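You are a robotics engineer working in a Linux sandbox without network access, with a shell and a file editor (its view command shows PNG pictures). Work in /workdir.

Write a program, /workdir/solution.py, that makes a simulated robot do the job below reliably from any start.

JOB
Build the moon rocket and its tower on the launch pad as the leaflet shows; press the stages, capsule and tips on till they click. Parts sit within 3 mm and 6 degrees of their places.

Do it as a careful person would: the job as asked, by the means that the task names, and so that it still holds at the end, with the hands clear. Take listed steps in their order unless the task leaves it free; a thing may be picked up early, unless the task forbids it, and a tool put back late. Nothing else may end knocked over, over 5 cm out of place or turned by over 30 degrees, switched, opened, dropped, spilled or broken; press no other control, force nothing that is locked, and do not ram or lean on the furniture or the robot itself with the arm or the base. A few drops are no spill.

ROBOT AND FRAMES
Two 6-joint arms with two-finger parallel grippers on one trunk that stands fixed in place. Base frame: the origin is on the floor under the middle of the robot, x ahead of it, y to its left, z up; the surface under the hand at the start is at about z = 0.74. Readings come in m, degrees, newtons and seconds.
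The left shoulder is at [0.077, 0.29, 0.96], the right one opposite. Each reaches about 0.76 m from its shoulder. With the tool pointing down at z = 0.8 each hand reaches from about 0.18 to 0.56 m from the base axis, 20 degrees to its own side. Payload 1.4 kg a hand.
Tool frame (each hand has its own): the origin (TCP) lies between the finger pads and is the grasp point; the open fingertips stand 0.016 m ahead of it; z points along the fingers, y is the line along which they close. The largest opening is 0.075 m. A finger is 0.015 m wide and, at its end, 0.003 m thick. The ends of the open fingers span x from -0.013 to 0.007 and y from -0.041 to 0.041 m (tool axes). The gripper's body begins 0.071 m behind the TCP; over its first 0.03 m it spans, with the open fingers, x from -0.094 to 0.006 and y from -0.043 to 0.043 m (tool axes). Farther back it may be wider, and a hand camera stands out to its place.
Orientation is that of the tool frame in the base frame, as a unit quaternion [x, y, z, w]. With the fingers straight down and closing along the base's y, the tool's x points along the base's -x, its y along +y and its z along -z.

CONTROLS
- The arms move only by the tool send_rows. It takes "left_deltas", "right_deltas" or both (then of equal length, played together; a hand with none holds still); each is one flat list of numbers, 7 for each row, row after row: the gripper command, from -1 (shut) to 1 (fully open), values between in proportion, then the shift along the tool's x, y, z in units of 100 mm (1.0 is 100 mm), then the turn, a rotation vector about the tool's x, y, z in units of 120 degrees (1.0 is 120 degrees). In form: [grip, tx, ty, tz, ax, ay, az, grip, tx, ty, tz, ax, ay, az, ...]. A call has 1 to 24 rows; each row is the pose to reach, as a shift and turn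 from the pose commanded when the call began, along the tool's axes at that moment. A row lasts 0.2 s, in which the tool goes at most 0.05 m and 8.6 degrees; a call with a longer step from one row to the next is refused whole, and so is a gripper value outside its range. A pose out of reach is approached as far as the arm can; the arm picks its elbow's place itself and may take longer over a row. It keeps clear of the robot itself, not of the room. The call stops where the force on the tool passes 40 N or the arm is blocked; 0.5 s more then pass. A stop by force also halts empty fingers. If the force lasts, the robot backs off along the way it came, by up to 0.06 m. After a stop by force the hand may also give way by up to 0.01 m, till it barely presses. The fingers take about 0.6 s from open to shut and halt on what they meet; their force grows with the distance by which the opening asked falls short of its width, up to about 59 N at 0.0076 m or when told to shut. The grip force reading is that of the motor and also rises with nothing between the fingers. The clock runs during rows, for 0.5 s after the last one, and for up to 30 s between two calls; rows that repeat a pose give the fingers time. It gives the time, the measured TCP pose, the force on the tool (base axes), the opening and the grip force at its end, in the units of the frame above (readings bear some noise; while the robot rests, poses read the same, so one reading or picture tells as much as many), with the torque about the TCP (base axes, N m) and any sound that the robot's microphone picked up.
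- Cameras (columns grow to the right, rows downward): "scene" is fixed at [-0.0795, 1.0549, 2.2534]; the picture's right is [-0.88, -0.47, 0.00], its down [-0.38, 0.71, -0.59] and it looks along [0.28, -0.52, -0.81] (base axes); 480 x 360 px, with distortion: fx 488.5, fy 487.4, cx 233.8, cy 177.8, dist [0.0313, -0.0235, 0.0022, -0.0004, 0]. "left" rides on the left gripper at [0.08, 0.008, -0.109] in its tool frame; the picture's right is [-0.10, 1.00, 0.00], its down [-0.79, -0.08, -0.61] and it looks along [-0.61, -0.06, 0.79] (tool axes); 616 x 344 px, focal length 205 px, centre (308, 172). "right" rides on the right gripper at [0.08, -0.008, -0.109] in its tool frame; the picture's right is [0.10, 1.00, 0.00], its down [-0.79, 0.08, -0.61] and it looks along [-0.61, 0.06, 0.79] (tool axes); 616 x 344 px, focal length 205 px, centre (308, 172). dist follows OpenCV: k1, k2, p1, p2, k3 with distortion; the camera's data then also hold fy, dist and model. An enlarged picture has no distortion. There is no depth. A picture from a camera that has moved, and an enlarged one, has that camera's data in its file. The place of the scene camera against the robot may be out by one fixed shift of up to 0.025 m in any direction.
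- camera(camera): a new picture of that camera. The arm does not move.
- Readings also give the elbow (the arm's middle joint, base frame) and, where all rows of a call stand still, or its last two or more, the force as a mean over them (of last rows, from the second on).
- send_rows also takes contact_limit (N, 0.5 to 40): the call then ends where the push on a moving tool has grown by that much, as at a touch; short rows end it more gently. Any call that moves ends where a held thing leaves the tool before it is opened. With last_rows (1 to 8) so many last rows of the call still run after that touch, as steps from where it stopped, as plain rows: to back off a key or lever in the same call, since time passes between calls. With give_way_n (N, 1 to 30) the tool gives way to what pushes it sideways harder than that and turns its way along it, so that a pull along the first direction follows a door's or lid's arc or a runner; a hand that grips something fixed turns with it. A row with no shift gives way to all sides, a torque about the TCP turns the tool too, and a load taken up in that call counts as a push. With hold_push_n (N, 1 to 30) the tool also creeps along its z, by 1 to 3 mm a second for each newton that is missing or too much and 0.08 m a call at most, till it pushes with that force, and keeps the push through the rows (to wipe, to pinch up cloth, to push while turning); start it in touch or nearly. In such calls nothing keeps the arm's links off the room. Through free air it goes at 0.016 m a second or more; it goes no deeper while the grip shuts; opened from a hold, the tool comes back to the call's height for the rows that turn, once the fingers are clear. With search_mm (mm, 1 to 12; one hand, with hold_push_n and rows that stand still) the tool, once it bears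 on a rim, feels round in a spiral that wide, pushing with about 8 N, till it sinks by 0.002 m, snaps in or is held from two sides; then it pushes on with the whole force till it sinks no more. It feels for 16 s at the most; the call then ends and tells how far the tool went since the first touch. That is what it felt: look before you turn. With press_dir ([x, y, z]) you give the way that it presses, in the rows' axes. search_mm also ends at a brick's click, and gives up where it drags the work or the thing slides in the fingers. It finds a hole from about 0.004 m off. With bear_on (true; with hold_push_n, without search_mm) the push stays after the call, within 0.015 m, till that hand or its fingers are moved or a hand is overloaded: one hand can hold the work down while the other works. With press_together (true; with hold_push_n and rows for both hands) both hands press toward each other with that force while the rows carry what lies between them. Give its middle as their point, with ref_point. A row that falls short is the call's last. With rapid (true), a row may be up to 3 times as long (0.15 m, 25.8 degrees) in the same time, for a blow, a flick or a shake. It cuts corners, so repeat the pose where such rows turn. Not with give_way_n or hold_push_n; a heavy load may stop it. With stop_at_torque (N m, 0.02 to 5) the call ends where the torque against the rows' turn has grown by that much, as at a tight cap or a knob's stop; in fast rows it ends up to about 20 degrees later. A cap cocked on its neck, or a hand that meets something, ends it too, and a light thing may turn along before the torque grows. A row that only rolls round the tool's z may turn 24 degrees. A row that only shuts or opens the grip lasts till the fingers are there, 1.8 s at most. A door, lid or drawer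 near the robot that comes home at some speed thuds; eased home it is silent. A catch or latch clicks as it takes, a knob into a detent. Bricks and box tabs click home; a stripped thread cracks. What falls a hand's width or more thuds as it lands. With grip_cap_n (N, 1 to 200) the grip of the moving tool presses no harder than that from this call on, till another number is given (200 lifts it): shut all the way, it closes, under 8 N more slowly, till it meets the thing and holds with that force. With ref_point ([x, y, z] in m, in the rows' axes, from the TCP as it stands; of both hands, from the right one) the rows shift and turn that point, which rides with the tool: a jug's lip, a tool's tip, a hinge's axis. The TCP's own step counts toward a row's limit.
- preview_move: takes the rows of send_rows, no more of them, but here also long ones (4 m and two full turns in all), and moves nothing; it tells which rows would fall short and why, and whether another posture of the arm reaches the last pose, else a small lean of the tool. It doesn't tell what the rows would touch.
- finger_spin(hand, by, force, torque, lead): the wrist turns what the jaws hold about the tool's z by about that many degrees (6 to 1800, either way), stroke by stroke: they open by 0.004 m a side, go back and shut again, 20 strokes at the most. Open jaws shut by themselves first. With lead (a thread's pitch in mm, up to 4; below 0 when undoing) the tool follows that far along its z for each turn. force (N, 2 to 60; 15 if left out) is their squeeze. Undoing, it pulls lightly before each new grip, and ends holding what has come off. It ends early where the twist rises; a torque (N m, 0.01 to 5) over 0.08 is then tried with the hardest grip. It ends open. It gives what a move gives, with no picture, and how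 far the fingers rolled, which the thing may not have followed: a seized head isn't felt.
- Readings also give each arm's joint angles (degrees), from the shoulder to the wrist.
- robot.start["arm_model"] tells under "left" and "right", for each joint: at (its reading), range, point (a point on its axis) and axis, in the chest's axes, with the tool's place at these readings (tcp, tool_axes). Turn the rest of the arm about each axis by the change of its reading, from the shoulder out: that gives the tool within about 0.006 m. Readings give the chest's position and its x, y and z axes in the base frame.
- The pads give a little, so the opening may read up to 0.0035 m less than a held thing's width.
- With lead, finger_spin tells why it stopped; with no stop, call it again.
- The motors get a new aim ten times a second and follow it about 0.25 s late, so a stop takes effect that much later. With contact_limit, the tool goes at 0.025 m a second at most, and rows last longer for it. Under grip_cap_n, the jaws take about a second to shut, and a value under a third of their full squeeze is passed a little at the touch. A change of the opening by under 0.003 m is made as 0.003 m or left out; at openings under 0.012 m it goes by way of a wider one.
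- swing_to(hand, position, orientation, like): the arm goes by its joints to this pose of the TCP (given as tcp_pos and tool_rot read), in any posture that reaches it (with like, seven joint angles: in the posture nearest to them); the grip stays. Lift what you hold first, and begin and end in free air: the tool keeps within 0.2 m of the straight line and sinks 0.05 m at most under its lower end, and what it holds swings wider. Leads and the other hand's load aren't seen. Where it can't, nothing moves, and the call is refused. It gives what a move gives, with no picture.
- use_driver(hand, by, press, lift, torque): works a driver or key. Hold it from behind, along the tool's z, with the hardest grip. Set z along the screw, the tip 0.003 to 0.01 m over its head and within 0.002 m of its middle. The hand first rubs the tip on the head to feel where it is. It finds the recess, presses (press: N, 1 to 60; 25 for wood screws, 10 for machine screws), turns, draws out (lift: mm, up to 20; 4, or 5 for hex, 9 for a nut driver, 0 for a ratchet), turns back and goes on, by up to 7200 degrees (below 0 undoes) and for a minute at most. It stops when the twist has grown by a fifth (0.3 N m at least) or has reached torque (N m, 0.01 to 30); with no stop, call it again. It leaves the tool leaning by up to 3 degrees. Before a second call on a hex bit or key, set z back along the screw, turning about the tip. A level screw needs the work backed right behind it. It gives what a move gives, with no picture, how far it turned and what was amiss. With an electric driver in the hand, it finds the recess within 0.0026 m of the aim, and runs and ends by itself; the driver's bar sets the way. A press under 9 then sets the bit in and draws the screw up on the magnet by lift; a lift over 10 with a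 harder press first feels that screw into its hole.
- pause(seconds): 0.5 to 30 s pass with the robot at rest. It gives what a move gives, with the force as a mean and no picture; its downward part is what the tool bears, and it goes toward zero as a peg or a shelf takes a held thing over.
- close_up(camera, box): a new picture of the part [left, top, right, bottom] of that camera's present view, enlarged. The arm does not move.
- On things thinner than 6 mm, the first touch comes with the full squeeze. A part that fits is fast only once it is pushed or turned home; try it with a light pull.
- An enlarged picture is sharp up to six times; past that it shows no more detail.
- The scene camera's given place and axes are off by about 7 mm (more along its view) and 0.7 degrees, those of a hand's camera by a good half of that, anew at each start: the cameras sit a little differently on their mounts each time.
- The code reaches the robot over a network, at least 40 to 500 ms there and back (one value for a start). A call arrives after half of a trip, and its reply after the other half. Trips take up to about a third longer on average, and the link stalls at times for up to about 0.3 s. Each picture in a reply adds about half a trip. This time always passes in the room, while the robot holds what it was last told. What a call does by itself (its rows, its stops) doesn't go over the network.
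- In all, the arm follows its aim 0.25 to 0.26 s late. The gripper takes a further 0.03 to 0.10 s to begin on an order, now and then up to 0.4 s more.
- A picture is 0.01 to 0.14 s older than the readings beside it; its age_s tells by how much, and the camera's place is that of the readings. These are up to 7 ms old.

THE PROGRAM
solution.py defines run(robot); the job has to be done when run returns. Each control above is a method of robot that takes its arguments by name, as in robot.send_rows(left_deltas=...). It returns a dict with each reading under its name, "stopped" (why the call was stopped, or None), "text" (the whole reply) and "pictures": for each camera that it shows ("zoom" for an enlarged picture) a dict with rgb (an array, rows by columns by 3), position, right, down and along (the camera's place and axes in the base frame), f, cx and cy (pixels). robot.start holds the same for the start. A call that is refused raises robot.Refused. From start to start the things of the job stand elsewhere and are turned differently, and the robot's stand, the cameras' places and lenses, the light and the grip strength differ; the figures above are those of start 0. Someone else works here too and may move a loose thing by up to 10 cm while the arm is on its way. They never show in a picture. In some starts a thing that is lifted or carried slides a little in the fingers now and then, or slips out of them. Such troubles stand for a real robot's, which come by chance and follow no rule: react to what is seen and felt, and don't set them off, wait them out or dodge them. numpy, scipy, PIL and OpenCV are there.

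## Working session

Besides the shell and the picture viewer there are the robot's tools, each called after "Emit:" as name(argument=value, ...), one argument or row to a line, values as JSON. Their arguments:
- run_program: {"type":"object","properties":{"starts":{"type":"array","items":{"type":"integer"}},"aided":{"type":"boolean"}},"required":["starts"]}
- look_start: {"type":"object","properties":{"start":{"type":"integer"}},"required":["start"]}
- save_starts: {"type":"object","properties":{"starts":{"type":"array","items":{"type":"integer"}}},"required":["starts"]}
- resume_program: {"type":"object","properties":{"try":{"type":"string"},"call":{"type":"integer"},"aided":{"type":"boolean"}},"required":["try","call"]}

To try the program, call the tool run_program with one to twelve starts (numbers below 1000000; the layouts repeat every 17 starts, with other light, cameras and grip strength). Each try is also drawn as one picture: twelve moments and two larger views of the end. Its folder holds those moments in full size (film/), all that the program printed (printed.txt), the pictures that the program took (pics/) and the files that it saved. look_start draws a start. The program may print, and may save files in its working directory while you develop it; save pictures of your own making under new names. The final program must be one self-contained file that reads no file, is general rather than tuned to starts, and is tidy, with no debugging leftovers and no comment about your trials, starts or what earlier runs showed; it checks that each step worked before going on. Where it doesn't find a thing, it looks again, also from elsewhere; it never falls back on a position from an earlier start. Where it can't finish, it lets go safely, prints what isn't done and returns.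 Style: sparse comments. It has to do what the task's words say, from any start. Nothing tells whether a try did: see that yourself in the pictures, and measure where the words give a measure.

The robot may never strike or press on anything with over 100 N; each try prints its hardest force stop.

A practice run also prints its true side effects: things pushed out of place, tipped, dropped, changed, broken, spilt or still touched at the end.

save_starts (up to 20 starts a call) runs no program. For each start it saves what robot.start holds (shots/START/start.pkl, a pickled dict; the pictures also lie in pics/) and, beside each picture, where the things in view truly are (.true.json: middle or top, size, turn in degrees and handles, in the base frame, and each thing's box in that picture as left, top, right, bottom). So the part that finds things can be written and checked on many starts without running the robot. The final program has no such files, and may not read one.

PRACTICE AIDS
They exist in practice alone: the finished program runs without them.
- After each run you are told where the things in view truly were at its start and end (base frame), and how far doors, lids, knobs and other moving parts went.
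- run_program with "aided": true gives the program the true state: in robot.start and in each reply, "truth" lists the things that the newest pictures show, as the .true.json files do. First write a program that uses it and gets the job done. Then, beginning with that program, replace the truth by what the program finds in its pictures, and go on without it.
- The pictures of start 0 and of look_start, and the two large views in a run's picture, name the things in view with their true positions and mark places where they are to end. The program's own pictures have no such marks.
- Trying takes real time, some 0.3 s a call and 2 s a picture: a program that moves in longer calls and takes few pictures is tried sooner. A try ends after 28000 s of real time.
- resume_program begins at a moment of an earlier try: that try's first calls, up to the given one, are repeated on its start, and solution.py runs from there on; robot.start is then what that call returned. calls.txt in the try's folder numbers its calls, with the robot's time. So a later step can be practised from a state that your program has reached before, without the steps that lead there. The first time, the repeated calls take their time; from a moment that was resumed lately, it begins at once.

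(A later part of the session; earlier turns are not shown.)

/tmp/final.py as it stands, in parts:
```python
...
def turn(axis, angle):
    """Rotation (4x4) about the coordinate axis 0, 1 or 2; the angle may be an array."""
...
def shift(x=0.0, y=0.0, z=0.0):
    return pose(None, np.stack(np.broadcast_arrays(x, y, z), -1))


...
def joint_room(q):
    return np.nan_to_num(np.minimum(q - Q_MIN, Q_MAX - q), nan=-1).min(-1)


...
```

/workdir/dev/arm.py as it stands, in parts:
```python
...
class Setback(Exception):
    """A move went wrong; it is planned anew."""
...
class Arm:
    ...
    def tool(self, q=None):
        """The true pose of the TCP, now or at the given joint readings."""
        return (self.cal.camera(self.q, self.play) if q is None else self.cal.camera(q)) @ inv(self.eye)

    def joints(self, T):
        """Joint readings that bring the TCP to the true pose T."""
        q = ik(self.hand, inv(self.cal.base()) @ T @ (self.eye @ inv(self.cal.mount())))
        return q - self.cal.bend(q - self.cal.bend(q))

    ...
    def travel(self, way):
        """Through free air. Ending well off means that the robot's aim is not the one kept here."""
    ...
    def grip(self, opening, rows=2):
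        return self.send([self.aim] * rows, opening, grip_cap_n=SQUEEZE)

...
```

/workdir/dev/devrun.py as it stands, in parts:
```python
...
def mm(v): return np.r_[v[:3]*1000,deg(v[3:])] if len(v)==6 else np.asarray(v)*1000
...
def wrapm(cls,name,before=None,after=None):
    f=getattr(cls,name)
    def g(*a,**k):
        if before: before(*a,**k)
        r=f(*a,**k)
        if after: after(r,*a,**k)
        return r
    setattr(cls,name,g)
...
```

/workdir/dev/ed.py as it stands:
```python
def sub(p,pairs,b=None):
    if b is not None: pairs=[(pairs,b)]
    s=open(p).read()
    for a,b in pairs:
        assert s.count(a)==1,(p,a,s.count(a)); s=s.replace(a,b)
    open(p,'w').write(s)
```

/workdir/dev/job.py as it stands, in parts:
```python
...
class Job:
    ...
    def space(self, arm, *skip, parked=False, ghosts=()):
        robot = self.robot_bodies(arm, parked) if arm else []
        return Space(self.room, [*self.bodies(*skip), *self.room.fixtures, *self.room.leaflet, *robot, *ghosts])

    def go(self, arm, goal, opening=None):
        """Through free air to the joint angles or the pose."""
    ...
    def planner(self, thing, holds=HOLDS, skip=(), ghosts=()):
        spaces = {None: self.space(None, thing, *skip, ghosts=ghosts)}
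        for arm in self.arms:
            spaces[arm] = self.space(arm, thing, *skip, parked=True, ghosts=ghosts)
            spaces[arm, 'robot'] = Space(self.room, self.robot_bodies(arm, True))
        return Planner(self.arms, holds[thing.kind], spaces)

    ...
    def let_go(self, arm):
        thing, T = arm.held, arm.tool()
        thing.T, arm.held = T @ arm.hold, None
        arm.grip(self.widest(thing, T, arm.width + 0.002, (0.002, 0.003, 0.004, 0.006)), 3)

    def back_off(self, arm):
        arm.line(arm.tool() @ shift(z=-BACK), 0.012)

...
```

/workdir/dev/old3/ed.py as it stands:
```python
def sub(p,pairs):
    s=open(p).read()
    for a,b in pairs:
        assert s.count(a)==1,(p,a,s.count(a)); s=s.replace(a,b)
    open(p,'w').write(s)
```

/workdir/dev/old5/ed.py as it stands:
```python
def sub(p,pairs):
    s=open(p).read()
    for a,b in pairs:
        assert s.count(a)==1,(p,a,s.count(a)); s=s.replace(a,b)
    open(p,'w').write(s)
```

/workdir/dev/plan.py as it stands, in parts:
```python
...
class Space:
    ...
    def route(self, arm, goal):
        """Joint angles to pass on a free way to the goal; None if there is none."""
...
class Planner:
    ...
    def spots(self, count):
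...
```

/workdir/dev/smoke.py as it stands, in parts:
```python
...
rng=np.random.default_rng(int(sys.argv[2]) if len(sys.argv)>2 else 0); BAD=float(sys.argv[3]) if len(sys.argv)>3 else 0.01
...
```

```bash
cd /workdir/dev; cat devrun.py; cat sol_dev.py; cat smoke.py | head -80
```

```text
"""Development wrapper: tracing, overlays and checkpoints round the real program."""
import os,sys,json,pickle,time,traceback,io
os.environ['OMP_NUM_THREADS']=os.environ['OPENBLAS_NUM_THREADS']='1'
import job as J, arm as A, tools, cv2, numpy as np
from job import *
cv2.setNumThreads(1)
np.set_printoptions(precision=1,suppress=True,linewidth=200)
class Spy:
    def __init__(s,robot): s.robot=robot; s.start=robot.start; s.n=0; s.truth={}; s.Refused=robot.Refused; s.t=0
    def __getattr__(s,name):
        f=getattr(s.robot,name)
        def call(**k):
            s.n+=1; r=f(**k); s.last=r; s.t=r.get('time',s.t)
            if r.get('truth'): s.truth=r['truth']; watch(r['truth'])
            if name in('send_rows','pause'):
                t=[l for l in r['text'].split('\n') if not l.startswith(('left_','right_','time','chest','left ','right ','stops so far'))]
                if r['stopped'] or t: log('   !!',r['stopped'],t)
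                for l in r['text'].split('\n'):
                    if l.startswith(('left','right')) and l[:18] not in TOLD and not l.split(':')[0] in r: TOLD[l[:18]]=1; log('   ??',l[:200])
            return r
        return call
NOW=[None]; OUT=None; SPY=None; CFG={}; SEEN={}; TOLD={}
def watch(truth):
    th=truth if isinstance(truth,list) else truth.get('things',[])
    for t in th:
        if 'centre' in t: SEEN[t['name']]=t
    pad=[t for n,t in SEEN.items() if 'pad' in n]
    for t in th if pad else ():
        if 'centre' not in t: continue
        p=pad[0]; n=t['name']
        if t is p: v=np.r_[np.array(t['centre'])*1000,t['yaw'],t['tilt']]
        else: v=np.r_[turn(2,rad(-p['yaw']))[:3,:3]@(np.array(t['centre'])-p['centre'])*1000,wrap(t['yaw']-p['yaw'],360),t['tilt']]
        flat=any(k in n for k in('fin','tail','pad','tower','yoke','pair'))
        n+=''.join('+-'[int(c<0)] for c in (v[:2] if 'tip' in n else v[:1] if 'pair' in n else v[1:2] if 'fin' in n else ()))
        if (t is p or NOW[0]==n=='launch tower' or np.abs(v[:2]).max()<100 and v[2]<300) and (n not in TOLD or (np.abs(v-TOLD[n])*(1,1,1,0.7*flat,0.7)).max()>(0.4 if 'tower' in n else 1.9)):
            TOLD[n]=v; log('   true',n,v)
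def log(*a):
    print('%4d'%SPY.n,*a,file=OUT,flush=True)
def mm(v): return np.r_[v[:3]*1000,deg(v[3:])] if len(v)==6 else np.asarray(v)*1000
KINDS={k.name:k for k in KIT}; SHAPES={id(k.shape):k.name for k in KIT}
class P(pickle.Pickler):
    def persistent_id(s,o):
        if isinstance(o,Kind): return ('k',o.name)
        if isinstance(o,Step): return ('s',STEPS.index(o))
        if isinstance(o,Spy): return ('r',0)
class U(pickle.Unpickler):
    def persistent_load(s,p): return {'k':lambda:KINDS[p[1]],'s':lambda:STEPS[p[1]],'r':lambda:SPY}[p[0]]()
def wrapm(cls,name,before=None,after=None):
    f=getattr(cls,name)
    def g(*a,**k):
        if before: before(*a,**k)
        r=f(*a,**k)
        if after: after(r,*a,**k)
        return r
    setattr(cls,name,g)
def truth_of(name,near):
    from t4 import NAME
    th=SPY.truth if isinstance(SPY.truth,list) else SPY.truth.get('things',[])
    c=[t for t in th if t['name'] in NAME and NAME[t['name']].name==name]
    if not c: return ''
    t=min(c,key=lambda t:norm(near-t['centre'])); return 'true %s y%s t%s'%(mm(np.array(t['centre'])-near),t['yaw'],t['tilt'])
def install():
    os.makedirs('ov',exist_ok=True); os.makedirs('ck',exist_ok=True)
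    def fitted(r,shape,T,views,*a,depth=2,**k):
        who=sys._getframe(depth).f_code.co_name; name=SHAPES.get(id(shape),'group')
        log('  fit',who,name,'sc %.2f n %d'%(r.score,r.count),'d',mm(gap(T@shift(*shape.middle),r.T@shift(*shape.middle))),'sd',mm(np.sqrt(np.diag(r.cov)))[:3],truth_of(name,apply(r.T,shape.middle)))
        oth=a[2] if len(a)>2 else k.get('others',())
        cv2.imwrite('ov/%04d_%s_%s.jpg'%(SPY.n,who,name.replace(' ','')),tools.draw(views[-1],[(shape,r.T)],1,0.8,oth),[1,80])
        if CFG.get('keep') is True or NOW[0] in CFG.get('keep',()):
            vs=[v.posed(v.T) for v in views]
            for v in vs: v.cache={}
            with open('ov/%04d_%s_%s.pkl'%(SPY.n,who,name.replace(' ','')),'wb') as f: P(f).dump((shape,T,vs,a,k))
    wrapm(J,'fit_pose',after=fitted); wrapm(J,'fit_round',after=lambda r,shape,T,enough,steps,*a:fitted(r,shape,T,*a,depth=3)); wrapm(A,'fit_round',after=lambda r,*a:log('EYE %.2f'%r.score))
    def ck(job,*a,**k):
        with open('ck/%d.pkl'%SPY.n,'wb') as f: P(f).dump(job)
    def planned(m,pl,T,*a,**k):
        tilt=lambda T:deg(np.arccos(-T[2,2]))*(1 if T[2,0]>0 else -1)
        log('PLAN t%.0f cpu%.0f'%(SPY.t,time.process_time()),pl.kind.name,mm(T[:3,3]),m and '%s cost %.1f w%.0f tilt %.0f->%.0f %s H%s'%(m.arm.hand,m.cost,m.width*1000,tilt(m.start@m.H),tilt((m.start if m.end is None else m.end)@m.H),'visit' if m.end is None else 'seat' if m.rest is None else 'rest %s %.0f'%(mm(m.rest[:3,3]),deg(np.arccos(m.rest[2,2]))),mm(m.H[:3,3])))
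    wrapm(Job,'put_by',lambda job,thing,*a:log('PUTBY',thing.kind.name,len(a)))
    wrapm(Job,'advance',ck); wrapm(Planner,'plan',after=planned); wrapm(Planner,'visit',after=planned)
    for n in ('seat','set_down','seek','press_home'): wrapm(Job,n,lambda job,*a,n=n,**k:log(n))
    def at(tag):
        def f(r,arm,T,*a,**k): log('  '+tag,'err',mm(gap(T,arm.tool())),'F',arm.force,'w %.1f'%(arm.width*1000),*([np.array(a[0])[np.argmin(np.array(a[0])[:,2])]] if tag=='push' else []))
        return f
    for n in ('line','settle','push'): wrapm(Arm,n,after=at(n))
    wrapm(Arm,'grip',after=lambda r,arm,*a,**k:log('  grip %.1f -> %.1f'%(arm.opening*1000,arm.width*1000),'f',SPY.last[arm.hand+'_gripper_force']))
    wrapm(Arm,'travel',after=lambda r,arm,way:arm.doubt==0.5 and log('AIM off',arm.hand,deg(way[-1]-arm.q)))
    wrapm(Job,'go',after=lambda r,job,arm,*a,**k:log('  go',arm.hand,deg(arm.q).round()))
    wrapm(Arm,'recalibrate',after=lambda r,arm,vs:log('  cal n%d'%len(arm.cal.seen),mm(gap(vs[0].T,r[0].T))))
    wrapm(Job,'lower',after=lambda r,job,arm,aim,step:log('LOWER',step.kind.name,r,mm(gap(aim,arm.tool()@arm.hold))))
    wrapm(Job,'search',after=lambda r,job,*a:log('SEARCH',[(t.kind.name,mm(t.T[:3,3]).round(),round(deg(np.arccos(t.T[2,2].clip(-1,1))))) for t in r] if len(r)<5 else len(r),'lost',[t.kind.name for t in job.things if t.lost]))
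    if CFG.get('soft') and 'start107' not in os.getcwd():
        hard=Job.press
        Job.press=lambda job,arm,T,p,F,*a:hard(job,arm,T,p,(2,) if job.step.kind is SPIKE and len(F)==3 else F,*a)
    wrapm(Job,'do',lambda job,step:NOW.__setitem__(0,step.kind.name),after=lambda r,job,step:log('DONE',step.kind.name,job.clicked()))
    wrapm(Setback,'__init__',lambda s,*a:log('SETBACK',*a))
def run(robot,main):
    global OUT,SPY
    OUT=open('trace.txt','w'); SPY=Spy(robot)
    if os.path.exists('/workdir/dev/cfg.json'): CFG.update(json.load(open('/workdir/dev/cfg.json')))
    install(); job=None
    if robot.start.get('time',1)>0.01:
        job=U(open(CFG['resume'],'rb')).load(); SPY.n=int(os.path.basename(CFG['resume'])[:-4])
    try: main(SPY,job,CFG)
    except Exception:
        traceback.print_exc(file=OUT); print(traceback.format_exc()[-400:])
    import resource; log('END t%.0f cpu%.0f mem%.0f'%(SPY.t,time.process_time(),resource.getrusage(0).ru_maxrss/1024))
import sys
sys.path.insert(0,'/workdir/dev')
import devrun
from job import *
def main(robot,job,cfg):
    if job is None:
        job=Job(robot); job.survey()
    try:
        for step in STEPS[:cfg.get('steps',99)]:
            if not any(t.step is step for t in job.things): job.do(step)
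    finally:
        job.withdraw()
def run(robot): devrun.run(robot,main)
"""Offline smoke test: ideal kinematics, vision replaced by the prior, random failures."""
import os; os.environ['OMP_NUM_THREADS']=os.environ['OPENBLAS_NUM_THREADS']='1'
import sys,time,traceback
import job as J, arm as A
from job import *
from t25 import fake
rng=np.random.default_rng(int(sys.argv[2]) if len(sys.argv)>2 else 0); BAD=float(sys.argv[3]) if len(sys.argv)>3 else 0.01
class Robot:
    class Refused(Exception): pass
    def __init__(s): s.q={h:PARK[h].copy() for h in BASE}; s.T={h:fk(h,s.q[h]) for h in BASE}; s.w={h:OPEN for h in BASE}; s.thick=0.02; s.n=0; s.heard=None; s.start=s.reply()
    def reply(s,stopped=None):
        r={'stopped':stopped,'heard':s.heard}; s.heard=None; s.n+=1
        for h in BASE:
            q=deg(s.q[h]); k=SIDE[h]; T=fk(h,s.q[h])
            r.update({h+'_joint angles':[-k*q[0],q[1],0,q[2],q[3],90-k*q[4],-k*q[5]],h+'_tool_rot':Rot.from_matrix(T[:3,:3]).as_quat(),h+'_tcp_pos':T[:3,3],h+'_width':s.w[h],h+'_contact_force':[0,0,0]})
        return r
    def send_rows(s,**k):
        h='left' if 'left_deltas' in k else 'right'; rows=np.reshape(k[h+'_deltas'],(-1,7)); assert np.isfinite(rows).all() and len(rows)<=24
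        r=rows[-1]; s.T[h]=s.T[h]@twist(np.r_[r[1:4]*0.1,rad(r[4:]*120)])
        if rng.random()<BAD/5: s.T[h]=s.T[h]@turn(1,0.05)
        q=ik(h,s.T[h]); q=q-np.where(q>s.q[h],DRAG[1],DRAG[0])*np.minimum(1,np.abs(q-s.q[h])/0.02)
        if np.isfinite(q).all(): s.q[h]=q
        o=(r[0]+1)/2*OPEN; s.w[h]=o if o>0 else s.thick
        if rng.random()<BAD/10: s.thick=0
        if rng.random()<BAD/5: s.T[h]=fk(h,s.q[h]); return s.reply('blocked')
        return s.reply()
    def pause(s,**k): return s.reply()
    def camera(s,camera,**k):
        p=dict(rgb=np.zeros((344,616,3),np.uint8),f=205,cx=308,cy=172); s.n+=1; return {'pictures':{camera:p,'zoom':p}}
    close_up=camera
def fit(shape,T,*a,**k): return Fit(T,0.1 if rng.random()<BAD or fit.blind else 0.8,200,np.eye(6)*1e-6)
fit.blind=False
J.fit_pose=J.fit_round=fit; A.grid_pose=lambda *a:None
robot=Robot(); src=fake(int(sys.argv[1]))
def survey(job):
    job.room,job.things,job.pad=src.room,src.things,src.pad
    for a,b in zip(job.arms,src.arms): a.cal,a.eye=b.cal,b.eye
def search(job,*a):
    for t in job.things:
        if t.lost:
            t.lost=False
            if t is not job.pad: t.T=shift(*job.planner(t).spots(1)[0])@t.kind.rests[-1 if t.kind is not SECOND else 1]
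    return []
Job.survey,Job.search=survey,search
def wrap_(cls,name,f):
    g=getattr(cls,name)
    def h(*a,**k): f(*a,**k); return g(*a,**k)
    setattr(cls,name,h)
wrap_(Job,'pick',lambda job,t,m:setattr(robot,'thick',m.width-0.001))
wrap_(Job,'press',lambda job,arm,T,p,F,*a:setattr(robot,'heard','snap' if len(F)>1 and rng.random()<len(F)/9-BAD*10 else None))
wrap_(Job,'check_hold',lambda *a,**k:setattr(fit,'blind',rng.random()<3*BAD))
wrap_(Job,'advance',lambda *a:setattr(fit,'blind',False)); wrap_(Job,'let_go',lambda *a:setattr(fit,'blind',False))
do=Job.do
def loud(job,step):
    try: do(job,step)
    except Exception: traceback.print_exc(); raise
Job.do=loud
t0=time.time(); J.run(robot); print(robot.n,'calls %.0fs'%(time.time()-t0))
```

```bash
cd /workdir/dev; python3 - <<'EOF'
from ed import sub
sub('devrun.py','''    wrapm(Job,'do',lambda''','''    if CFG.get('drop'):
        dropped=[]
        def drop(r,job,thing,move):
            if thing.kind.name in CFG['drop'] and thing not in dropped and thing.kind is job.step.kind:
                dropped.append(thing); arm=move.arm; rng=np.random.default_rng(SPY.n)
                for spot in job.planner(thing).spots(5):
                    for _ in range(40):
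                        T=shift(*spot)@shift(z=0.035)@turn(2,rng.uniform(0,6.28))@turn(1,rad(25)*rng.choice([-1,1]))@inv(arm.hold); q=arm.joints(T)
                        if joint_room(q)>rad(5) and job.space(arm,thing).route(arm,q) is not None:
                            job.go(arm,q); job.let_go(arm); job.back_off(arm); thing.lost=True
                            raise Setback('DROPPED')
        wrapm(Job,'pick',after=drop)
    wrapm(Job,'do',lambda''')
EOF
echo '{"keep":["fin"],"drop":["fin"],"steps":3}' > cfg.json; cp sol_dev.py ../solution.py; time python3 smoke.py 4 1 0.02 | tail -20
```

```text
the fin is not where it was; trying again
the fin has shifted in the fingers; trying again
the booster pair has shifted in the fingers; trying again
the pad is not where it was; trying again
the booster tip has shifted in the fingers; trying again
the booster tip has shifted in the fingers; trying again
the booster tip has shifted in the fingers; trying again
the booster tip has shifted in the fingers; trying again
the booster tip has not clicked; trying again
the second stage has shifted in the fingers; trying again
the second stage has not stayed on; trying again
the spike has not clicked; trying again
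the spike has not clicked; trying again
the spike is not where it was; trying again
The rocket and its tower stand on the pad.
1146 calls 107s
real	1m49.566s
user	1m41.341s
sys	0m0.260s
```

Emit:
run_program(
  starts=[0,3,5,8,11,14],
  aided=true,
)

```text
start 0: the program ran to its end; ended at 417 s after 300 calls; force stops 0; side effects: none; picture: runs/046_start0/film.png
truly, at the start (base frame, m): launch pad middle [0.565, 0.186, 0.764], turned 5.0 degrees; tail unit middle [0.343, 0.381, 0.772], turned -170.0 degrees; tail fin middle [0.406, 0.377, 0.775], turned -88.0 degrees; short booster pair middle [0.386, 0.156, 0.816], turned -35.0 degrees; tail fin middle [0.404, 0.452, 0.775], turned -87.0 degrees; short booster pair middle [0.598, 0.411, 0.816], turned -99.0 degrees; booster yoke middle [0.372, -0.157, 0.755], turned -66.0 degrees; launch tower middle [0.609, -0.052, 0.833], turned -88.0 degrees; first stage middle [0.36, 0.505, 0.77], turned -134.0 degrees; red booster tip middle [0.34, -0.307, 0.751], turned -85.0 degrees; red booster tip middle [0.642, -0.12, 0.759], turned -95.0 degrees; red booster tip middle [0.659, 0.011, 0.759], turned -23.0 degrees; red booster tip middle [0.457, -0.273, 0.759], turned 168.0 degrees; second stage middle [0.657, -0.186, 0.768], turned -68.0 degrees; crew capsule middle [0.52, -0.119, 0.765], turned 49.0 degrees; nose spike middle [0.521, -0.032, 0.755], turned -18.0 degrees
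truly, at the end (base frame, m): launch pad middle [0.565, 0.186, 0.764], turned 5.0 degrees; tail unit middle [0.565, 0.186, 0.79], turned -176.0 degrees; tail fin middle [0.562, 0.222, 0.794], turned 5.0 degrees; short booster pair middle [0.386, 0.156, 0.816], turned -35.0 degrees; tail fin middle [0.568, 0.15, 0.794], turned -175.0 degrees; short booster pair middle [0.598, 0.411, 0.816], turned -99.0 degrees; booster yoke middle [0.372, -0.157, 0.755], turned -66.0 degrees; launch tower middle [0.609, -0.052, 0.833], turned -88.0 degrees; first stage middle [0.36, 0.505, 0.77], turned -134.0 degrees; red booster tip middle [0.34, -0.307, 0.751], turned -85.0 degrees; red booster tip middle [0.642, -0.12, 0.759], turned -95.0 degrees; red booster tip middle [0.659, 0.011, 0.759], turned -23.0 degrees; red booster tip middle [0.457, -0.273, 0.759], turned 168.0 degrees; second stage middle [0.657, -0.186, 0.768], turned -68.0 degrees; crew capsule middle [0.52, -0.119, 0.765], turned 49.0 degrees; nose spike middle [0.521, -0.032, 0.755], turned -18.0 degrees
DROPPED; trying again
DROPPED; trying again

start 3: the program ran to its end; ended at 547 s after 333 calls; force stops 0; side effects: none; picture: runs/046_start3/film.png
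truly, at the start (base frame, m): launch pad middle [0.48, 0.071, 0.764], turned 171.0 degrees; tail unit middle [0.317, 0.29, 0.772], turned -132.0 degrees; tail fin middle [0.376, 0.36, 0.775], turned -90.0 degrees; short booster pair middle [0.542, 0.237, 0.816], turned 95.0 degrees; tail fin middle [0.376, 0.435, 0.775], turned -90.0 degrees; short booster pair middle [0.328, 0.493, 0.816], turned -160.0 degrees; booster yoke middle [0.294, 0.005, 0.753], turned -107.0 degrees; launch tower middle [0.565, -0.075, 0.833], turned -90.0 degrees; first stage middle [0.558, 0.478, 0.77], turned -41.0 degrees; red booster tip middle [0.391, -0.065, 0.759], turned -128.0 degrees; red booster tip middle [0.455, -0.099, 0.759], turned 142.0 degrees; red booster tip middle [0.414, -0.154, 0.759], turned -127.0 degrees; red booster tip middle [0.576, -0.289, 0.759], turned -8.0 degrees; second stage middle [0.292, 0.179, 0.763], turned 137.0 degrees; crew capsule middle [0.492, -0.282, 0.765], turned -164.0 degrees; nose spike middle [0.354, -0.084, 0.755], turned 145.0 degrees
truly, at the end (base frame, m): launch pad middle [0.48, 0.071, 0.764], turned 171.0 degrees; tail unit middle [0.48, 0.071, 0.79], turned -8.0 degrees; tail fin middle [0.474, 0.035, 0.794], turned 170.0 degrees; short booster pair middle [0.542, 0.237, 0.816], turned 95.0 degrees; tail fin middle [0.485, 0.107, 0.794], turned -9.0 degrees; short booster pair middle [0.328, 0.493, 0.816], turned -160.0 degrees; booster yoke middle [0.294, 0.005, 0.753], turned -107.0 degrees; launch tower middle [0.565, -0.075, 0.833], turned -90.0 degrees; first stage middle [0.558, 0.478, 0.77], turned -41.0 degrees; red booster tip middle [0.391, -0.065, 0.759], turned -128.0 degrees; red booster tip middle [0.455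, -0.099, 0.759], turned 142.0 degrees; red booster tip middle [0.414, -0.154, 0.759], turned -127.0 degrees; red booster tip middle [0.576, -0.289, 0.759], turned -8.0 degrees; second stage middle [0.291, 0.177, 0.763], turned 151.0 degrees; crew capsule middle [0.492, -0.282, 0.765], turned -164.0 degrees; nose spike middle [0.354, -0.084, 0.755], turned 145.0 degrees
DROPPED; trying again
DROPPED; trying again

start 5: the program ran to its end; ended at 503 s after 348 calls; force stops 0; side effects: none; picture: runs/046_start5/film.png
truly, at the start (base frame, m): launch pad middle [0.503, 0.145, 0.764], turned 165.0 degrees; tail unit middle [0.298, 0.219, 0.772], turned 88.0 degrees; tail fin middle [0.353, 0.42, 0.775], turned -89.0 degrees; short booster pair middle [0.365, 0.322, 0.816], turned -68.0 degrees; tail fin middle [0.351, 0.495, 0.775], turned -89.0 degrees; short booster pair middle [0.444, 0.416, 0.816], turned -134.0 degrees; booster yoke middle [0.332, -0.011, 0.755], turned -3.0 degrees; launch tower middle [0.552, -0.011, 0.833], turned -89.0 degrees; first stage middle [0.435, 0.546, 0.77], turned -179.0 degrees; red booster tip middle [0.276, -0.193, 0.751], turned -134.0 degrees; red booster tip middle [0.594, -0.145, 0.759], turned -138.0 degrees; red booster tip middle [0.539, -0.262, 0.751], turned -148.0 degrees; red booster tip middle [0.578, -0.204, 0.759], turned 149.0 degrees; second stage middle [0.519, -0.07, 0.768], turned -47.0 degrees; crew capsule middle [0.312, 0.102, 0.765], turned 71.0 degrees; nose spike middle [0.327, -0.253, 0.749], turned -3.0 degrees
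truly, at the end (base frame, m): launch pad middle [0.503, 0.145, 0.764], turned 165.0 degrees; tail unit middle [0.503, 0.145, 0.79], turned -15.0 degrees; tail fin middle [0.494, 0.11, 0.794], turned 165.0 degrees; short booster pair middle [0.365, 0.322, 0.816], turned -68.0 degrees; tail fin middle [0.512, 0.18, 0.794], turned -14.0 degrees; short booster pair middle [0.444, 0.416, 0.816], turned -134.0 degrees; booster yoke middle [0.332, -0.011, 0.755], turned -3.0 degrees; launch tower middle [0.552, -0.011, 0.833], turned -89.0 degrees; first stage middle [0.435, 0.546, 0.77], turned -179.0 degrees; red booster tip middle [0.276, -0.193, 0.751], turned -134.0 degrees; red booster tip middle [0.594, -0.145, 0.759], turned -138.0 degrees; red booster tip middle [0.539, -0.262, 0.751], turned -148.0 degrees; red booster tip middle [0.578, -0.204, 0.759], turned 149.0 degrees; second stage middle [0.519, -0.07, 0.768], turned -47.0 degrees; crew capsule middle [0.312, 0.102, 0.765], turned 71.0 degrees; nose spike middle [0.326, -0.253, 0.749], turned -5.0 degrees
DROPPED; trying again
DROPPED; trying again

start 8: the program ran to its end; ended at 528 s after 347 calls; force stops 0; side effects: none; picture: runs/046_start8/film.png
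truly, at the start (base frame, m): launch pad middle [0.484, 0.076, 0.764], turned -3.0 degrees; tail unit middle [0.601, 0.202, 0.772], turned -107.0 degrees; tail fin middle [0.372, 0.31, 0.775], turned -90.0 degrees; short booster pair middle [0.331, 0.105, 0.816], turned 34.0 degrees; tail fin middle [0.372, 0.385, 0.775], turned -90.0 degrees; short booster pair middle [0.576, 0.416, 0.816], turned -114.0 degrees; booster yoke middle [0.315, -0.104, 0.755], turned -56.0 degrees; launch tower middle [0.562, -0.125, 0.833], turned -90.0 degrees; first stage middle [0.362, 0.461, 0.768], turned 92.0 degrees; red booster tip middle [0.425, -0.318, 0.759], turned -35.0 degrees; red booster tip middle [0.464, -0.332, 0.759], turned -131.0 degrees; red booster tip middle [0.268, 0.0, 0.751], turned -166.0 degrees; red booster tip middle [0.613, -0.045, 0.759], turned -119.0 degrees; second stage middle [0.335, -0.29, 0.768], turned -78.0 degrees; crew capsule middle [0.559, -0.242, 0.765], turned 42.0 degrees; nose spike middle [0.517, -0.05, 0.755], turned -14.0 degrees
truly, at the end (base frame, m): launch pad middle [0.484, 0.076, 0.764], turned -3.0 degrees; tail unit middle [0.484, 0.076, 0.79], turned 176.0 degrees; tail fin middle [0.486, 0.112, 0.794], turned -3.0 degrees; short booster pair middle [0.331, 0.105, 0.816], turned 34.0 degrees; tail fin middle [0.482, 0.04, 0.794], turned 177.0 degrees; short booster pair middle [0.576, 0.416, 0.816], turned -114.0 degrees; booster yoke middle [0.315, -0.104, 0.755], turned -56.0 degrees; launch tower middle [0.562, -0.125, 0.833], turned -90.0 degrees; first stage middle [0.365, 0.462, 0.768], turned 50.0 degrees; red booster tip middle [0.425, -0.318, 0.759], turned -35.0 degrees; red booster tip middle [0.464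, -0.332, 0.759], turned -131.0 degrees; red booster tip middle [0.268, 0.0, 0.751], turned -166.0 degrees; red booster tip middle [0.613, -0.045, 0.759], turned -119.0 degrees; second stage middle [0.335, -0.29, 0.768], turned -78.0 degrees; crew capsule middle [0.559, -0.242, 0.765], turned 42.0 degrees; nose spike middle [0.517, -0.05, 0.756], turned -14.0 degrees
DROPPED; trying again
DROPPED; trying again

start 11: the program ran to its end; ended at 448 s after 276 calls; force stops 0; side effects: none; picture: runs/046_start11/film.png
truly, at the start (base frame, m): launch pad middle [0.488, 0.153, 0.764], turned -91.0 degrees; tail unit middle [0.336, 0.255, 0.772], turned -133.0 degrees; tail fin middle [0.372, 0.36, 0.775], turned -90.0 degrees; short booster pair middle [0.557, 0.307, 0.816], turned 23.0 degrees; tail fin middle [0.372, 0.435, 0.775], turned -90.0 degrees; short booster pair middle [0.416, 0.512, 0.808], turned 89.0 degrees; booster yoke middle [0.318, 0.04, 0.755], turned -149.0 degrees; launch tower middle [0.562, -0.075, 0.833], turned -90.0 degrees; first stage middle [0.505, 0.484, 0.77], turned -77.0 degrees; red booster tip middle [0.331, -0.087, 0.759], turned -137.0 degrees; red booster tip middle [0.356, -0.147, 0.759], turned 80.0 degrees; red booster tip middle [0.455, -0.282, 0.759], turned -12.0 degrees; red booster tip middle [0.573, -0.142, 0.759], turned 110.0 degrees; second stage middle [0.522, -0.212, 0.768], turned 139.0 degrees; crew capsule middle [0.439, -0.134, 0.765], turned 169.0 degrees; nose spike middle [0.512, -0.094, 0.755], turned 16.0 degrees
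truly, at the end (base frame, m): launch pad middle [0.488, 0.153, 0.764], turned -91.0 degrees; tail unit middle [0.488, 0.153, 0.79], turned -91.0 degrees; tail fin middle [0.524, 0.152, 0.794], turned -91.0 degrees; short booster pair middle [0.557, 0.307, 0.816], turned 23.0 degrees; tail fin middle [0.452, 0.154, 0.794], turned 88.0 degrees; short booster pair middle [0.416, 0.512, 0.808], turned 89.0 degrees; booster yoke middle [0.318, 0.04, 0.755], turned -149.0 degrees; launch tower middle [0.562, -0.075, 0.833], turned -90.0 degrees; first stage middle [0.505, 0.484, 0.77], turned -77.0 degrees; red booster tip middle [0.331, -0.087, 0.759], turned -137.0 degrees; red booster tip middle [0.356, -0.147, 0.759], turned 80.0 degrees; red booster tip middle [0.455, -0.282, 0.759], turned -12.0 degrees; red booster tip middle [0.573, -0.142, 0.759], turned 110.0 degrees; second stage middle [0.522, -0.212, 0.768], turned 139.0 degrees; crew capsule middle [0.439, -0.134, 0.765], turned 169.0 degrees; nose spike middle [0.512, -0.094, 0.755], turned 16.0 degrees
DROPPED; trying again
DROPPED; trying again

start 14: the program ran to its end; ended at 544 s after 349 calls; force stops 0; side effects: none; picture: runs/046_start14/film.png
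truly, at the start (base frame, m): launch pad middle [0.422, 0.2, 0.764], turned -90.0 degrees; tail unit middle [0.27, 0.085, 0.772], turned 6.0 degrees; tail fin middle [0.322, 0.46, 0.775], turned -90.0 degrees; short booster pair middle [0.53, 0.252, 0.816], turned -16.0 degrees; tail fin middle [0.322, 0.535, 0.775], turned -90.0 degrees; short booster pair middle [0.54, 0.476, 0.816], turned 3.0 degrees; booster yoke middle [0.549, -0.164, 0.755], turned 102.0 degrees; launch tower middle [0.512, 0.025, 0.833], turned -90.0 degrees; first stage middle [0.42, 0.509, 0.77], turned 108.0 degrees; red booster tip middle [0.636, -0.019, 0.751], turned 75.0 degrees; red booster tip middle [0.434, -0.174, 0.759], turned -84.0 degrees; red booster tip middle [0.52, 0.108, 0.759], turned -144.0 degrees; red booster tip middle [0.292, -0.071, 0.759], turned -127.0 degrees; second stage middle [0.466, 0.328, 0.768], turned -82.0 degrees; crew capsule middle [0.313, -0.135, 0.765], turned 34.0 degrees; nose spike middle [0.569, 0.01, 0.755], turned -85.0 degrees
truly, at the end (base frame, m): launch pad middle [0.422, 0.2, 0.764], turned -90.0 degrees; tail unit middle [0.422, 0.2, 0.79], turned 90.0 degrees; tail fin middle [0.458, 0.2, 0.794], turned -90.0 degrees; short booster pair middle [0.53, 0.252, 0.816], turned -17.0 degrees; tail fin middle [0.385, 0.199, 0.794], turned 90.0 degrees; short booster pair middle [0.54, 0.476, 0.816], turned 3.0 degrees; booster yoke middle [0.549, -0.164, 0.755], turned 102.0 degrees; launch tower middle [0.512, 0.025, 0.833], turned -90.0 degrees; first stage middle [0.42, 0.509, 0.77], turned 108.0 degrees; red booster tip middle [0.636, -0.019, 0.751], turned 75.0 degrees; red booster tip middle [0.434, -0.174, 0.759], turned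 -84.0 degrees; red booster tip middle [0.52, 0.108, 0.759], turned -144.0 degrees; red booster tip middle [0.292, -0.071, 0.759], turned -127.0 degrees; second stage middle [0.466, 0.328, 0.768], turned -82.0 degrees; crew capsule middle [0.313, -0.135, 0.765], turned 35.0 degrees; nose spike middle [0.568, 0.01, 0.756], turned -86.0 degrees
DROPPED; trying again
DROPPED; trying again
```

```bash
cd /workdir/runs; for s in 0 3 5 8 11 14; do echo == $s; grep -E "PLAN|SETBACK|DONE|SEARCH|stopped|LOWER|END" 046_start$s/trace.txt | cut -c1-150; done
```

```text
== 0
  75 SEARCH 16 lost []
  75 PLAN t73 cpu22 tail unit [357.3 376.4 748.1] left cost 1.4 w44 tilt 22->22 seat H[ 0.  -1.4 43.9]
 101 LOWER tail unit True [ 0.2 -0.6  1.3 -0.1 -0.2 -0. ]
 107 DONE tail unit False
 107 PLAN t131 cpu24 fin [420.2 370.1 748. ] left cost 1.3 w4 tilt 7->7 seat H[-0.   5.8 42.1]
 124 SETBACK DROPPED
 144 SEARCH [('fin', array([399.,   6., 748.]), 0)] lost []
 144 PLAN t183 cpu28 fin [399.4   6.1 748. ] left cost 2.1 w4 tilt -8->-8 seat H[-0.  12.2 31.8]
 172 LOWER fin True [ 0.4 -0.6  0.2 -0.2  0.1 -0.1]
 178 DONE fin False
 178 PLAN t233 cpu34 fin [420.2 445.4 748. ] left cost 2.0 w4 tilt -23->-22 seat H[-0.   8.9 35.8]
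 196 SETBACK DROPPED
 216 SEARCH [('fin', array([409.,   5., 751.]), 89)] lost []
 216 PLAN t285 cpu40 fin [409.1   4.7 750.9] right cost 14.1 w52 tilt -46->-45 rest [416.2 -63.8 752. ] 90 H[14.1 -0.  12.7]
 239 PLAN t321 cpu48 fin [416.4 -62.7 752. ] left cost 8.4 w52 tilt 38->-52 rest [500.  40. 748.] 0 H[15.6  0.  25. ]
 264 PLAN t366 cpu52 fin [501.4  39.1 748. ] left cost 2.4 w4 tilt -30->-30 seat H[-0.  10.1 30.7]
 293 LOWER fin True [-0.4 -0.8  0.4 -0.2  0.3 -0. ]
 299 DONE fin False
 300 END t417 cpu53 mem517
== 3
  75 SEARCH 16 lost []
  75 PLAN t88 cpu19 tail unit [311.4 289.3 748.2] left cost 1.2 w44 tilt 15->15 seat H[ 0.  -0.6 44.1]
 101 LOWER tail unit True [ 0.4 -0.2 -0.1 -0.2 -0.4  0. ]
 108 DONE tail unit False
 108 PLAN t153 cpu20 fin [370.2 360.  748. ] left cost 1.5 w4 tilt -15->-15 seat H[-0.   3.5 41.5]
 126 SETBACK DROPPED
 149 SEARCH [('fin', array([ 338., -223.,  751.]), 90)] lost []
 149 PLAN t224 cpu29 fin [ 337.9 -222.7  751.3] left cost 12.5 w52 tilt -45->-45 rest [ 326.2 -196.2  752. ] 90 H[-14.1   0.   12.7]
 171 PLAN t265 cpu35 fin [ 326.  -198.2  752. ] right cost 7.0 w52 tilt 38->-52 rest [ 520. -190.  748.] 0 H[-15.6   0.   25. ]
 196 PLAN t315 cpu37 fin [ 519.7 -189.8  748. ] right cost 1.2 w4 tilt -30->-30 seat H[-0.  17.9 30.7]
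 226 LOWER fin True [ 0.9  0.3  0.3  0.2 -0.2 -0.1]
 232 DONE fin False
 232 PLAN t371 cpu39 fin [370.2 435.2 748. ] left cost 1.2 w4 tilt -0->0 seat H[-0.  5. 47.]
 251 SETBACK DROPPED
 273 SEARCH [('fin', array([ 342., -208.,  751.]), 90)] lost []
 273 PLAN t439 cpu46 fin [ 341.6 -208.2  751.4] left cost 16.1 w52 tilt -53->38 rest [400. 240. 748.] 0 H[13.   0.  29.8]
 296 PLAN t487 cpu47 fin [400.6 241.4 748. ] left cost 1.8 w4 tilt -15->-15 seat H[-0.   9.8 46.4]
 325 LOWER fin True [ 0.4 -0.2  0.2 -0.  -0.1 -0. ]
 331 DONE fin False
 333 END t547 cpu48 mem529
== 5
  75 SEARCH 16 lost []
  75 PLAN t68 cpu21 tail unit [311.3 219.9 748.1] left cost 1.2 w44 tilt 15->15 seat H[-0.2 -0.5 44.1]
 100 LOWER tail unit True [ 0.5 -0.3  0.3 -0.  -0.2 -0. ]
 106 DONE tail unit False
 106 PLAN t124 cpu23 fin [370.2 420.3 748. ] left cost 2.5 w4 tilt -23->-22 seat H[-0.  -7.1 53.8]
 126 SETBACK DROPPED
 146 SEARCH [('fin', array([361., -83., 752.]), 90)] lost []
 146 PLAN t184 cpu32 fin [361.1 -82.8 751.9] left cost 12.2 w52 tilt -30->-30 rest [400.  -92.5 752. ] 90 H[15.4 -0.  16.5]
 168 PLAN t220 cpu41 fin [398.8 -92.4 752. ] right cost 7.1 w52 tilt -52->38 rest [ 460. -180.  748.] 0 H[13.   0.  29.8]
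 192 PLAN t262 cpu42 fin [ 457.3 -181.8  748. ] right cost 1.9 w4 tilt -30->-30 seat H[-0.  20.4 27. ]
 219 LOWER fin True [ 0.4  0.3  0.9  0.1 -0.1 -0.1]
 225 DONE fin False
 225 PLAN t305 cpu43 fin [370.1 495.3 748. ] left cost 1.4 w4 tilt -0->0 seat H[-0.  5. 39.]
 245 SETBACK DROPPED
 265 SEARCH [('fin', array([ 376., -160.,  751.]), 89)] lost []
 265 PLAN t363 cpu51 fin [ 375.8 -159.7  750.9] right cost 15.6 w52 tilt 2->-0 rest [ 410.  -142.5  752. ] 90 H[-15.1  -0.   20.9]
 289 PLAN t408 cpu57 fin [ 408.8 -142.   752. ] right cost 6.9 w52 tilt -52->38 rest [430. -80. 748.] 0 H[-13.   -0.   29.8]
 312 PLAN t448 cpu60 fin [431.3 -79.4 748. ] left cost 1.5 w4 tilt -23->-23 seat H[-0.  19.1 27.8]
 341 LOWER fin True [-0.4 -0.   0.6 -0.   0.   0.1]
 347 DONE fin False
 348 END t503 cpu62 mem521
== 8
  77 SEARCH 16 lost []
  77 PLAN t80 cpu18 tail unit [599.4 202.  748.1] left cost 1.2 w44 tilt -23->-23 seat H[-0.   3.2 43.2]
 102 LOWER tail unit True [-0.3 -0.2  0.2 -0.1 -0.1  0. ]
 108 DONE tail unit False
 108 PLAN t139 cpu22 fin [370.3 309.8 748. ] left cost 1.3 w4 tilt 7->7 seat H[ 0.   6.4 47. ]
 125 SETBACK DROPPED
 145 SEARCH [('fin', array([429., -75., 752.]), 91)] lost []
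 145 PLAN t193 cpu30 fin [429.1 -74.7 751.8] left cost 15.8 w52 tilt -30->-30 rest [ 440.  -102.5  752. ] 90 H[-15.4   0.   16.5]
 167 PLAN t228 cpu36 fin [ 438.9 -102.9  752. ] right cost 7.1 w52 tilt 38->-52 rest [430. -80. 748.] 0 H[-15.6   0.   25. ]
 191 PLAN t276 cpu40 fin [428. -80. 748.] left cost 1.3 w4 tilt -23->-22 seat H[-0.  19.1 35.8]
 220 LOWER fin True [-0.7 -0.8  1.5 -0.3  0.1  0.1]
 226 DONE fin False
 226 PLAN t331 cpu41 fin [370.3 385.2 748. ] left cost 1.4 w4 tilt -15->-15 seat H[-0.   3.5 41.5]
 245 SETBACK DROPPED
 266 SEARCH [('fin', array([432., -71., 751.]), 90)] lost []
 266 PLAN t393 cpu49 fin [431.7 -70.9 751.5] right cost 16.2 w52 tilt -37->-38 rest [ 416.3 -156.2  752. ] 90 H[14.9 -0.  14.6]
 291 PLAN t442 cpu55 fin [ 415.8 -155.6  752. ] right cost 7.4 w52 tilt 38->-52 rest [ 480. -160.  748.] 0 H[15.6  0.  25. ]
 313 PLAN t479 cpu57 fin [ 480.1 -160.5  748. ] right cost 1.3 w4 tilt -30->-30 seat H[-0.  17.9 30.7]
 340 LOWER fin True [-1.   0.1  0.8  0.   0.2 -0.1]
 346 DONE fin False
 347 END t528 cpu58 mem517
== 11
  75 SEARCH 16 lost []
  75 PLAN t89 cpu23 tail unit [334.3 255.  748. ] left cost 1.3 w44 tilt -0->-0 seat H[-0.8  0.6 44. ]
 100 LOWER tail unit True [-0.2 -0.1 -0.6  0.   0.  -0. ]
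 106 DONE tail unit False
 106 PLAN t153 cpu26 fin [370.3 359.9 748. ] left cost 1.4 w4 tilt -8->-8 seat H[-0.   4.2 41.8]
 123 SETBACK DROPPED
 147 SEARCH [('fin', array([429., -15., 748.]), 0)] lost []
 147 PLAN t225 cpu30 fin [428.8 -14.7 748. ] left cost 1.9 w4 tilt -23->-23 seat H[-0.  10.8 31.2]
 176 LOWER fin True [ 0.1  0.9  0.2  0.2 -0.2 -0.1]
 182 DONE fin False
 182 PLAN t285 cpu38 fin [370.2 435.2 748. ] left cost 3.6 w4 tilt -0->-0 rest [380. -20. 748.] 0 H[-0. -3. 47.]
 200 SETBACK DROPPED
 220 SEARCH [('fin', array([435., -65., 752.]), 90)] lost []
 220 PLAN t350 cpu46 fin [435.4 -64.6 751.5] left cost 11.2 w52 tilt -53->38 rest [480. -20. 748.] 0 H[-13.   -0.   29.8]
 243 PLAN t395 cpu47 fin [480.9 -21.3 748. ] left cost 1.3 w4 tilt -23->-23 seat H[-0.  19.1 35.8]
 269 LOWER fin True [ 0.1 -0.4  0.5 -0.   0.1 -0. ]
 275 DONE fin False
 276 END t448 cpu49 mem538
== 14
  76 SEARCH 16 lost []
  76 PLAN t80 cpu22 tail unit [268.2  85.  748.2] left cost 1.2 w44 tilt -8->-8 seat H[ 0.7  1.6 43.8]
 102 LOWER tail unit True [ 0.2 -0.2 -0.5 -0.1 -0.2 -0. ]
 108 DONE tail unit False
 108 PLAN t143 cpu25 fin [320.1 460.3 748. ] left cost 1.5 w4 tilt -8->-8 seat H[-0.  -3.8 49.8]
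 125 SETBACK DROPPED
 144 SEARCH [('fin', array([356.,  40., 752.]), 91)] lost []
 144 PLAN t195 cpu33 fin [356.4  39.8 752.1] right cost 12.7 w52 tilt -31->-30 rest [440.  -42.5 752. ] 90 H[15.4  0.  24.1]
 168 PLAN t243 cpu41 fin [441.  -42.9 752. ] right cost 7.1 w52 tilt -52->38 rest [400.   0. 748.] 0 H[13.   0.  29.8]
 191 PLAN t284 cpu44 fin [401.1  -0.2 748. ] left cost 2.0 w4 tilt -23->-23 seat H[-0.   8.9 35.8]
 220 LOWER fin True [ 1.3 -0.5  0.2 -0.1 -0.6 -0.1]
 226 DONE fin False
 226 PLAN t340 cpu53 fin [320.2 535.3 748. ] left cost 3.8 w4 tilt 7->7 rest [400.   0. 748.] 0 H[-0.  -2.2 50.1]
 244 SETBACK DROPPED
 265 SEARCH [('fin', array([396.,   7., 751.]), 89)] lost []
 265 PLAN t400 cpu64 fin [395.5   6.6 751. ] right cost 11.8 w52 tilt -29->-30 rest [440.  -42.5 752. ] 90 H[-15.4  -0.   24.1]
 290 PLAN t452 cpu72 fin [441.  -42.4 752. ] right cost 6.7 w52 tilt -52->38 rest [390.   0. 748.] 0 H[-13.   -0.   29.8]
 313 PLAN t490 cpu73 fin [389.7   0.4 748. ] left cost 1.5 w4 tilt -15->-15 seat H[-0.  17.8 36.4]
 342 LOWER fin True [-0.9 -0.4  0.4  0.  -0.  -0.1]
 348 DONE fin False
 349 END t544 cpu75 mem526
```

```bash
cd /workdir/dev; python3 - <<'EOF'
from ed import sub
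sub('devrun.py','''    wrapm(Job,'do',lambda''','''    if CFG.get('shed'):
        shed=[]; travel=Arm.travel; dice=np.random.default_rng(sum(map(ord,os.getcwd()))*7+CFG.get('seed',0))
        def shedding(arm,way):
            thing=arm.held
            if thing is None or thing in shed: return travel(arm,way)
            shed.append(thing)
            if dice.random()>CFG['shed'].get(thing.kind.name,0): return travel(arm,way)
            nodes=np.vstack([arm.q,way]); s=np.r_[0,np.cumsum(norm(np.diff(nodes,axis=0),axis=1)+1e-9)]; at=dice.uniform(0.02,0.85)*s[-1]
            travel(arm,[*nodes[1:][s[1:]<at],np.array([np.interp(at,s,c) for c in nodes.T])])
            thing.T,thing.lost,arm.held=arm.tool()@arm.hold,True,None
            arm.grip(arm.width+0.008,3); arm.grip(0)
            raise Setback('DROPPED %s at %s'%(thing.kind.name,mm(thing.T[:3,3]).round()))
        Arm.travel=shedding
    wrapm(Job,'do',lambda''')
EOF
echo '{"keep":["launch tower"],"shed":{"tail unit":0.4,"fin":0.1,"booster pair":0.25,"first stage":0.4,"booster yoke":0.5,"yoke":0.5,"booster tip":0.15,"second stage":0.4,"capsule":0.4,"spike":0.4,"launch tower":0.5}}' > cfg.json; python3 -c "import devrun"
```

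```text
(no output)
```

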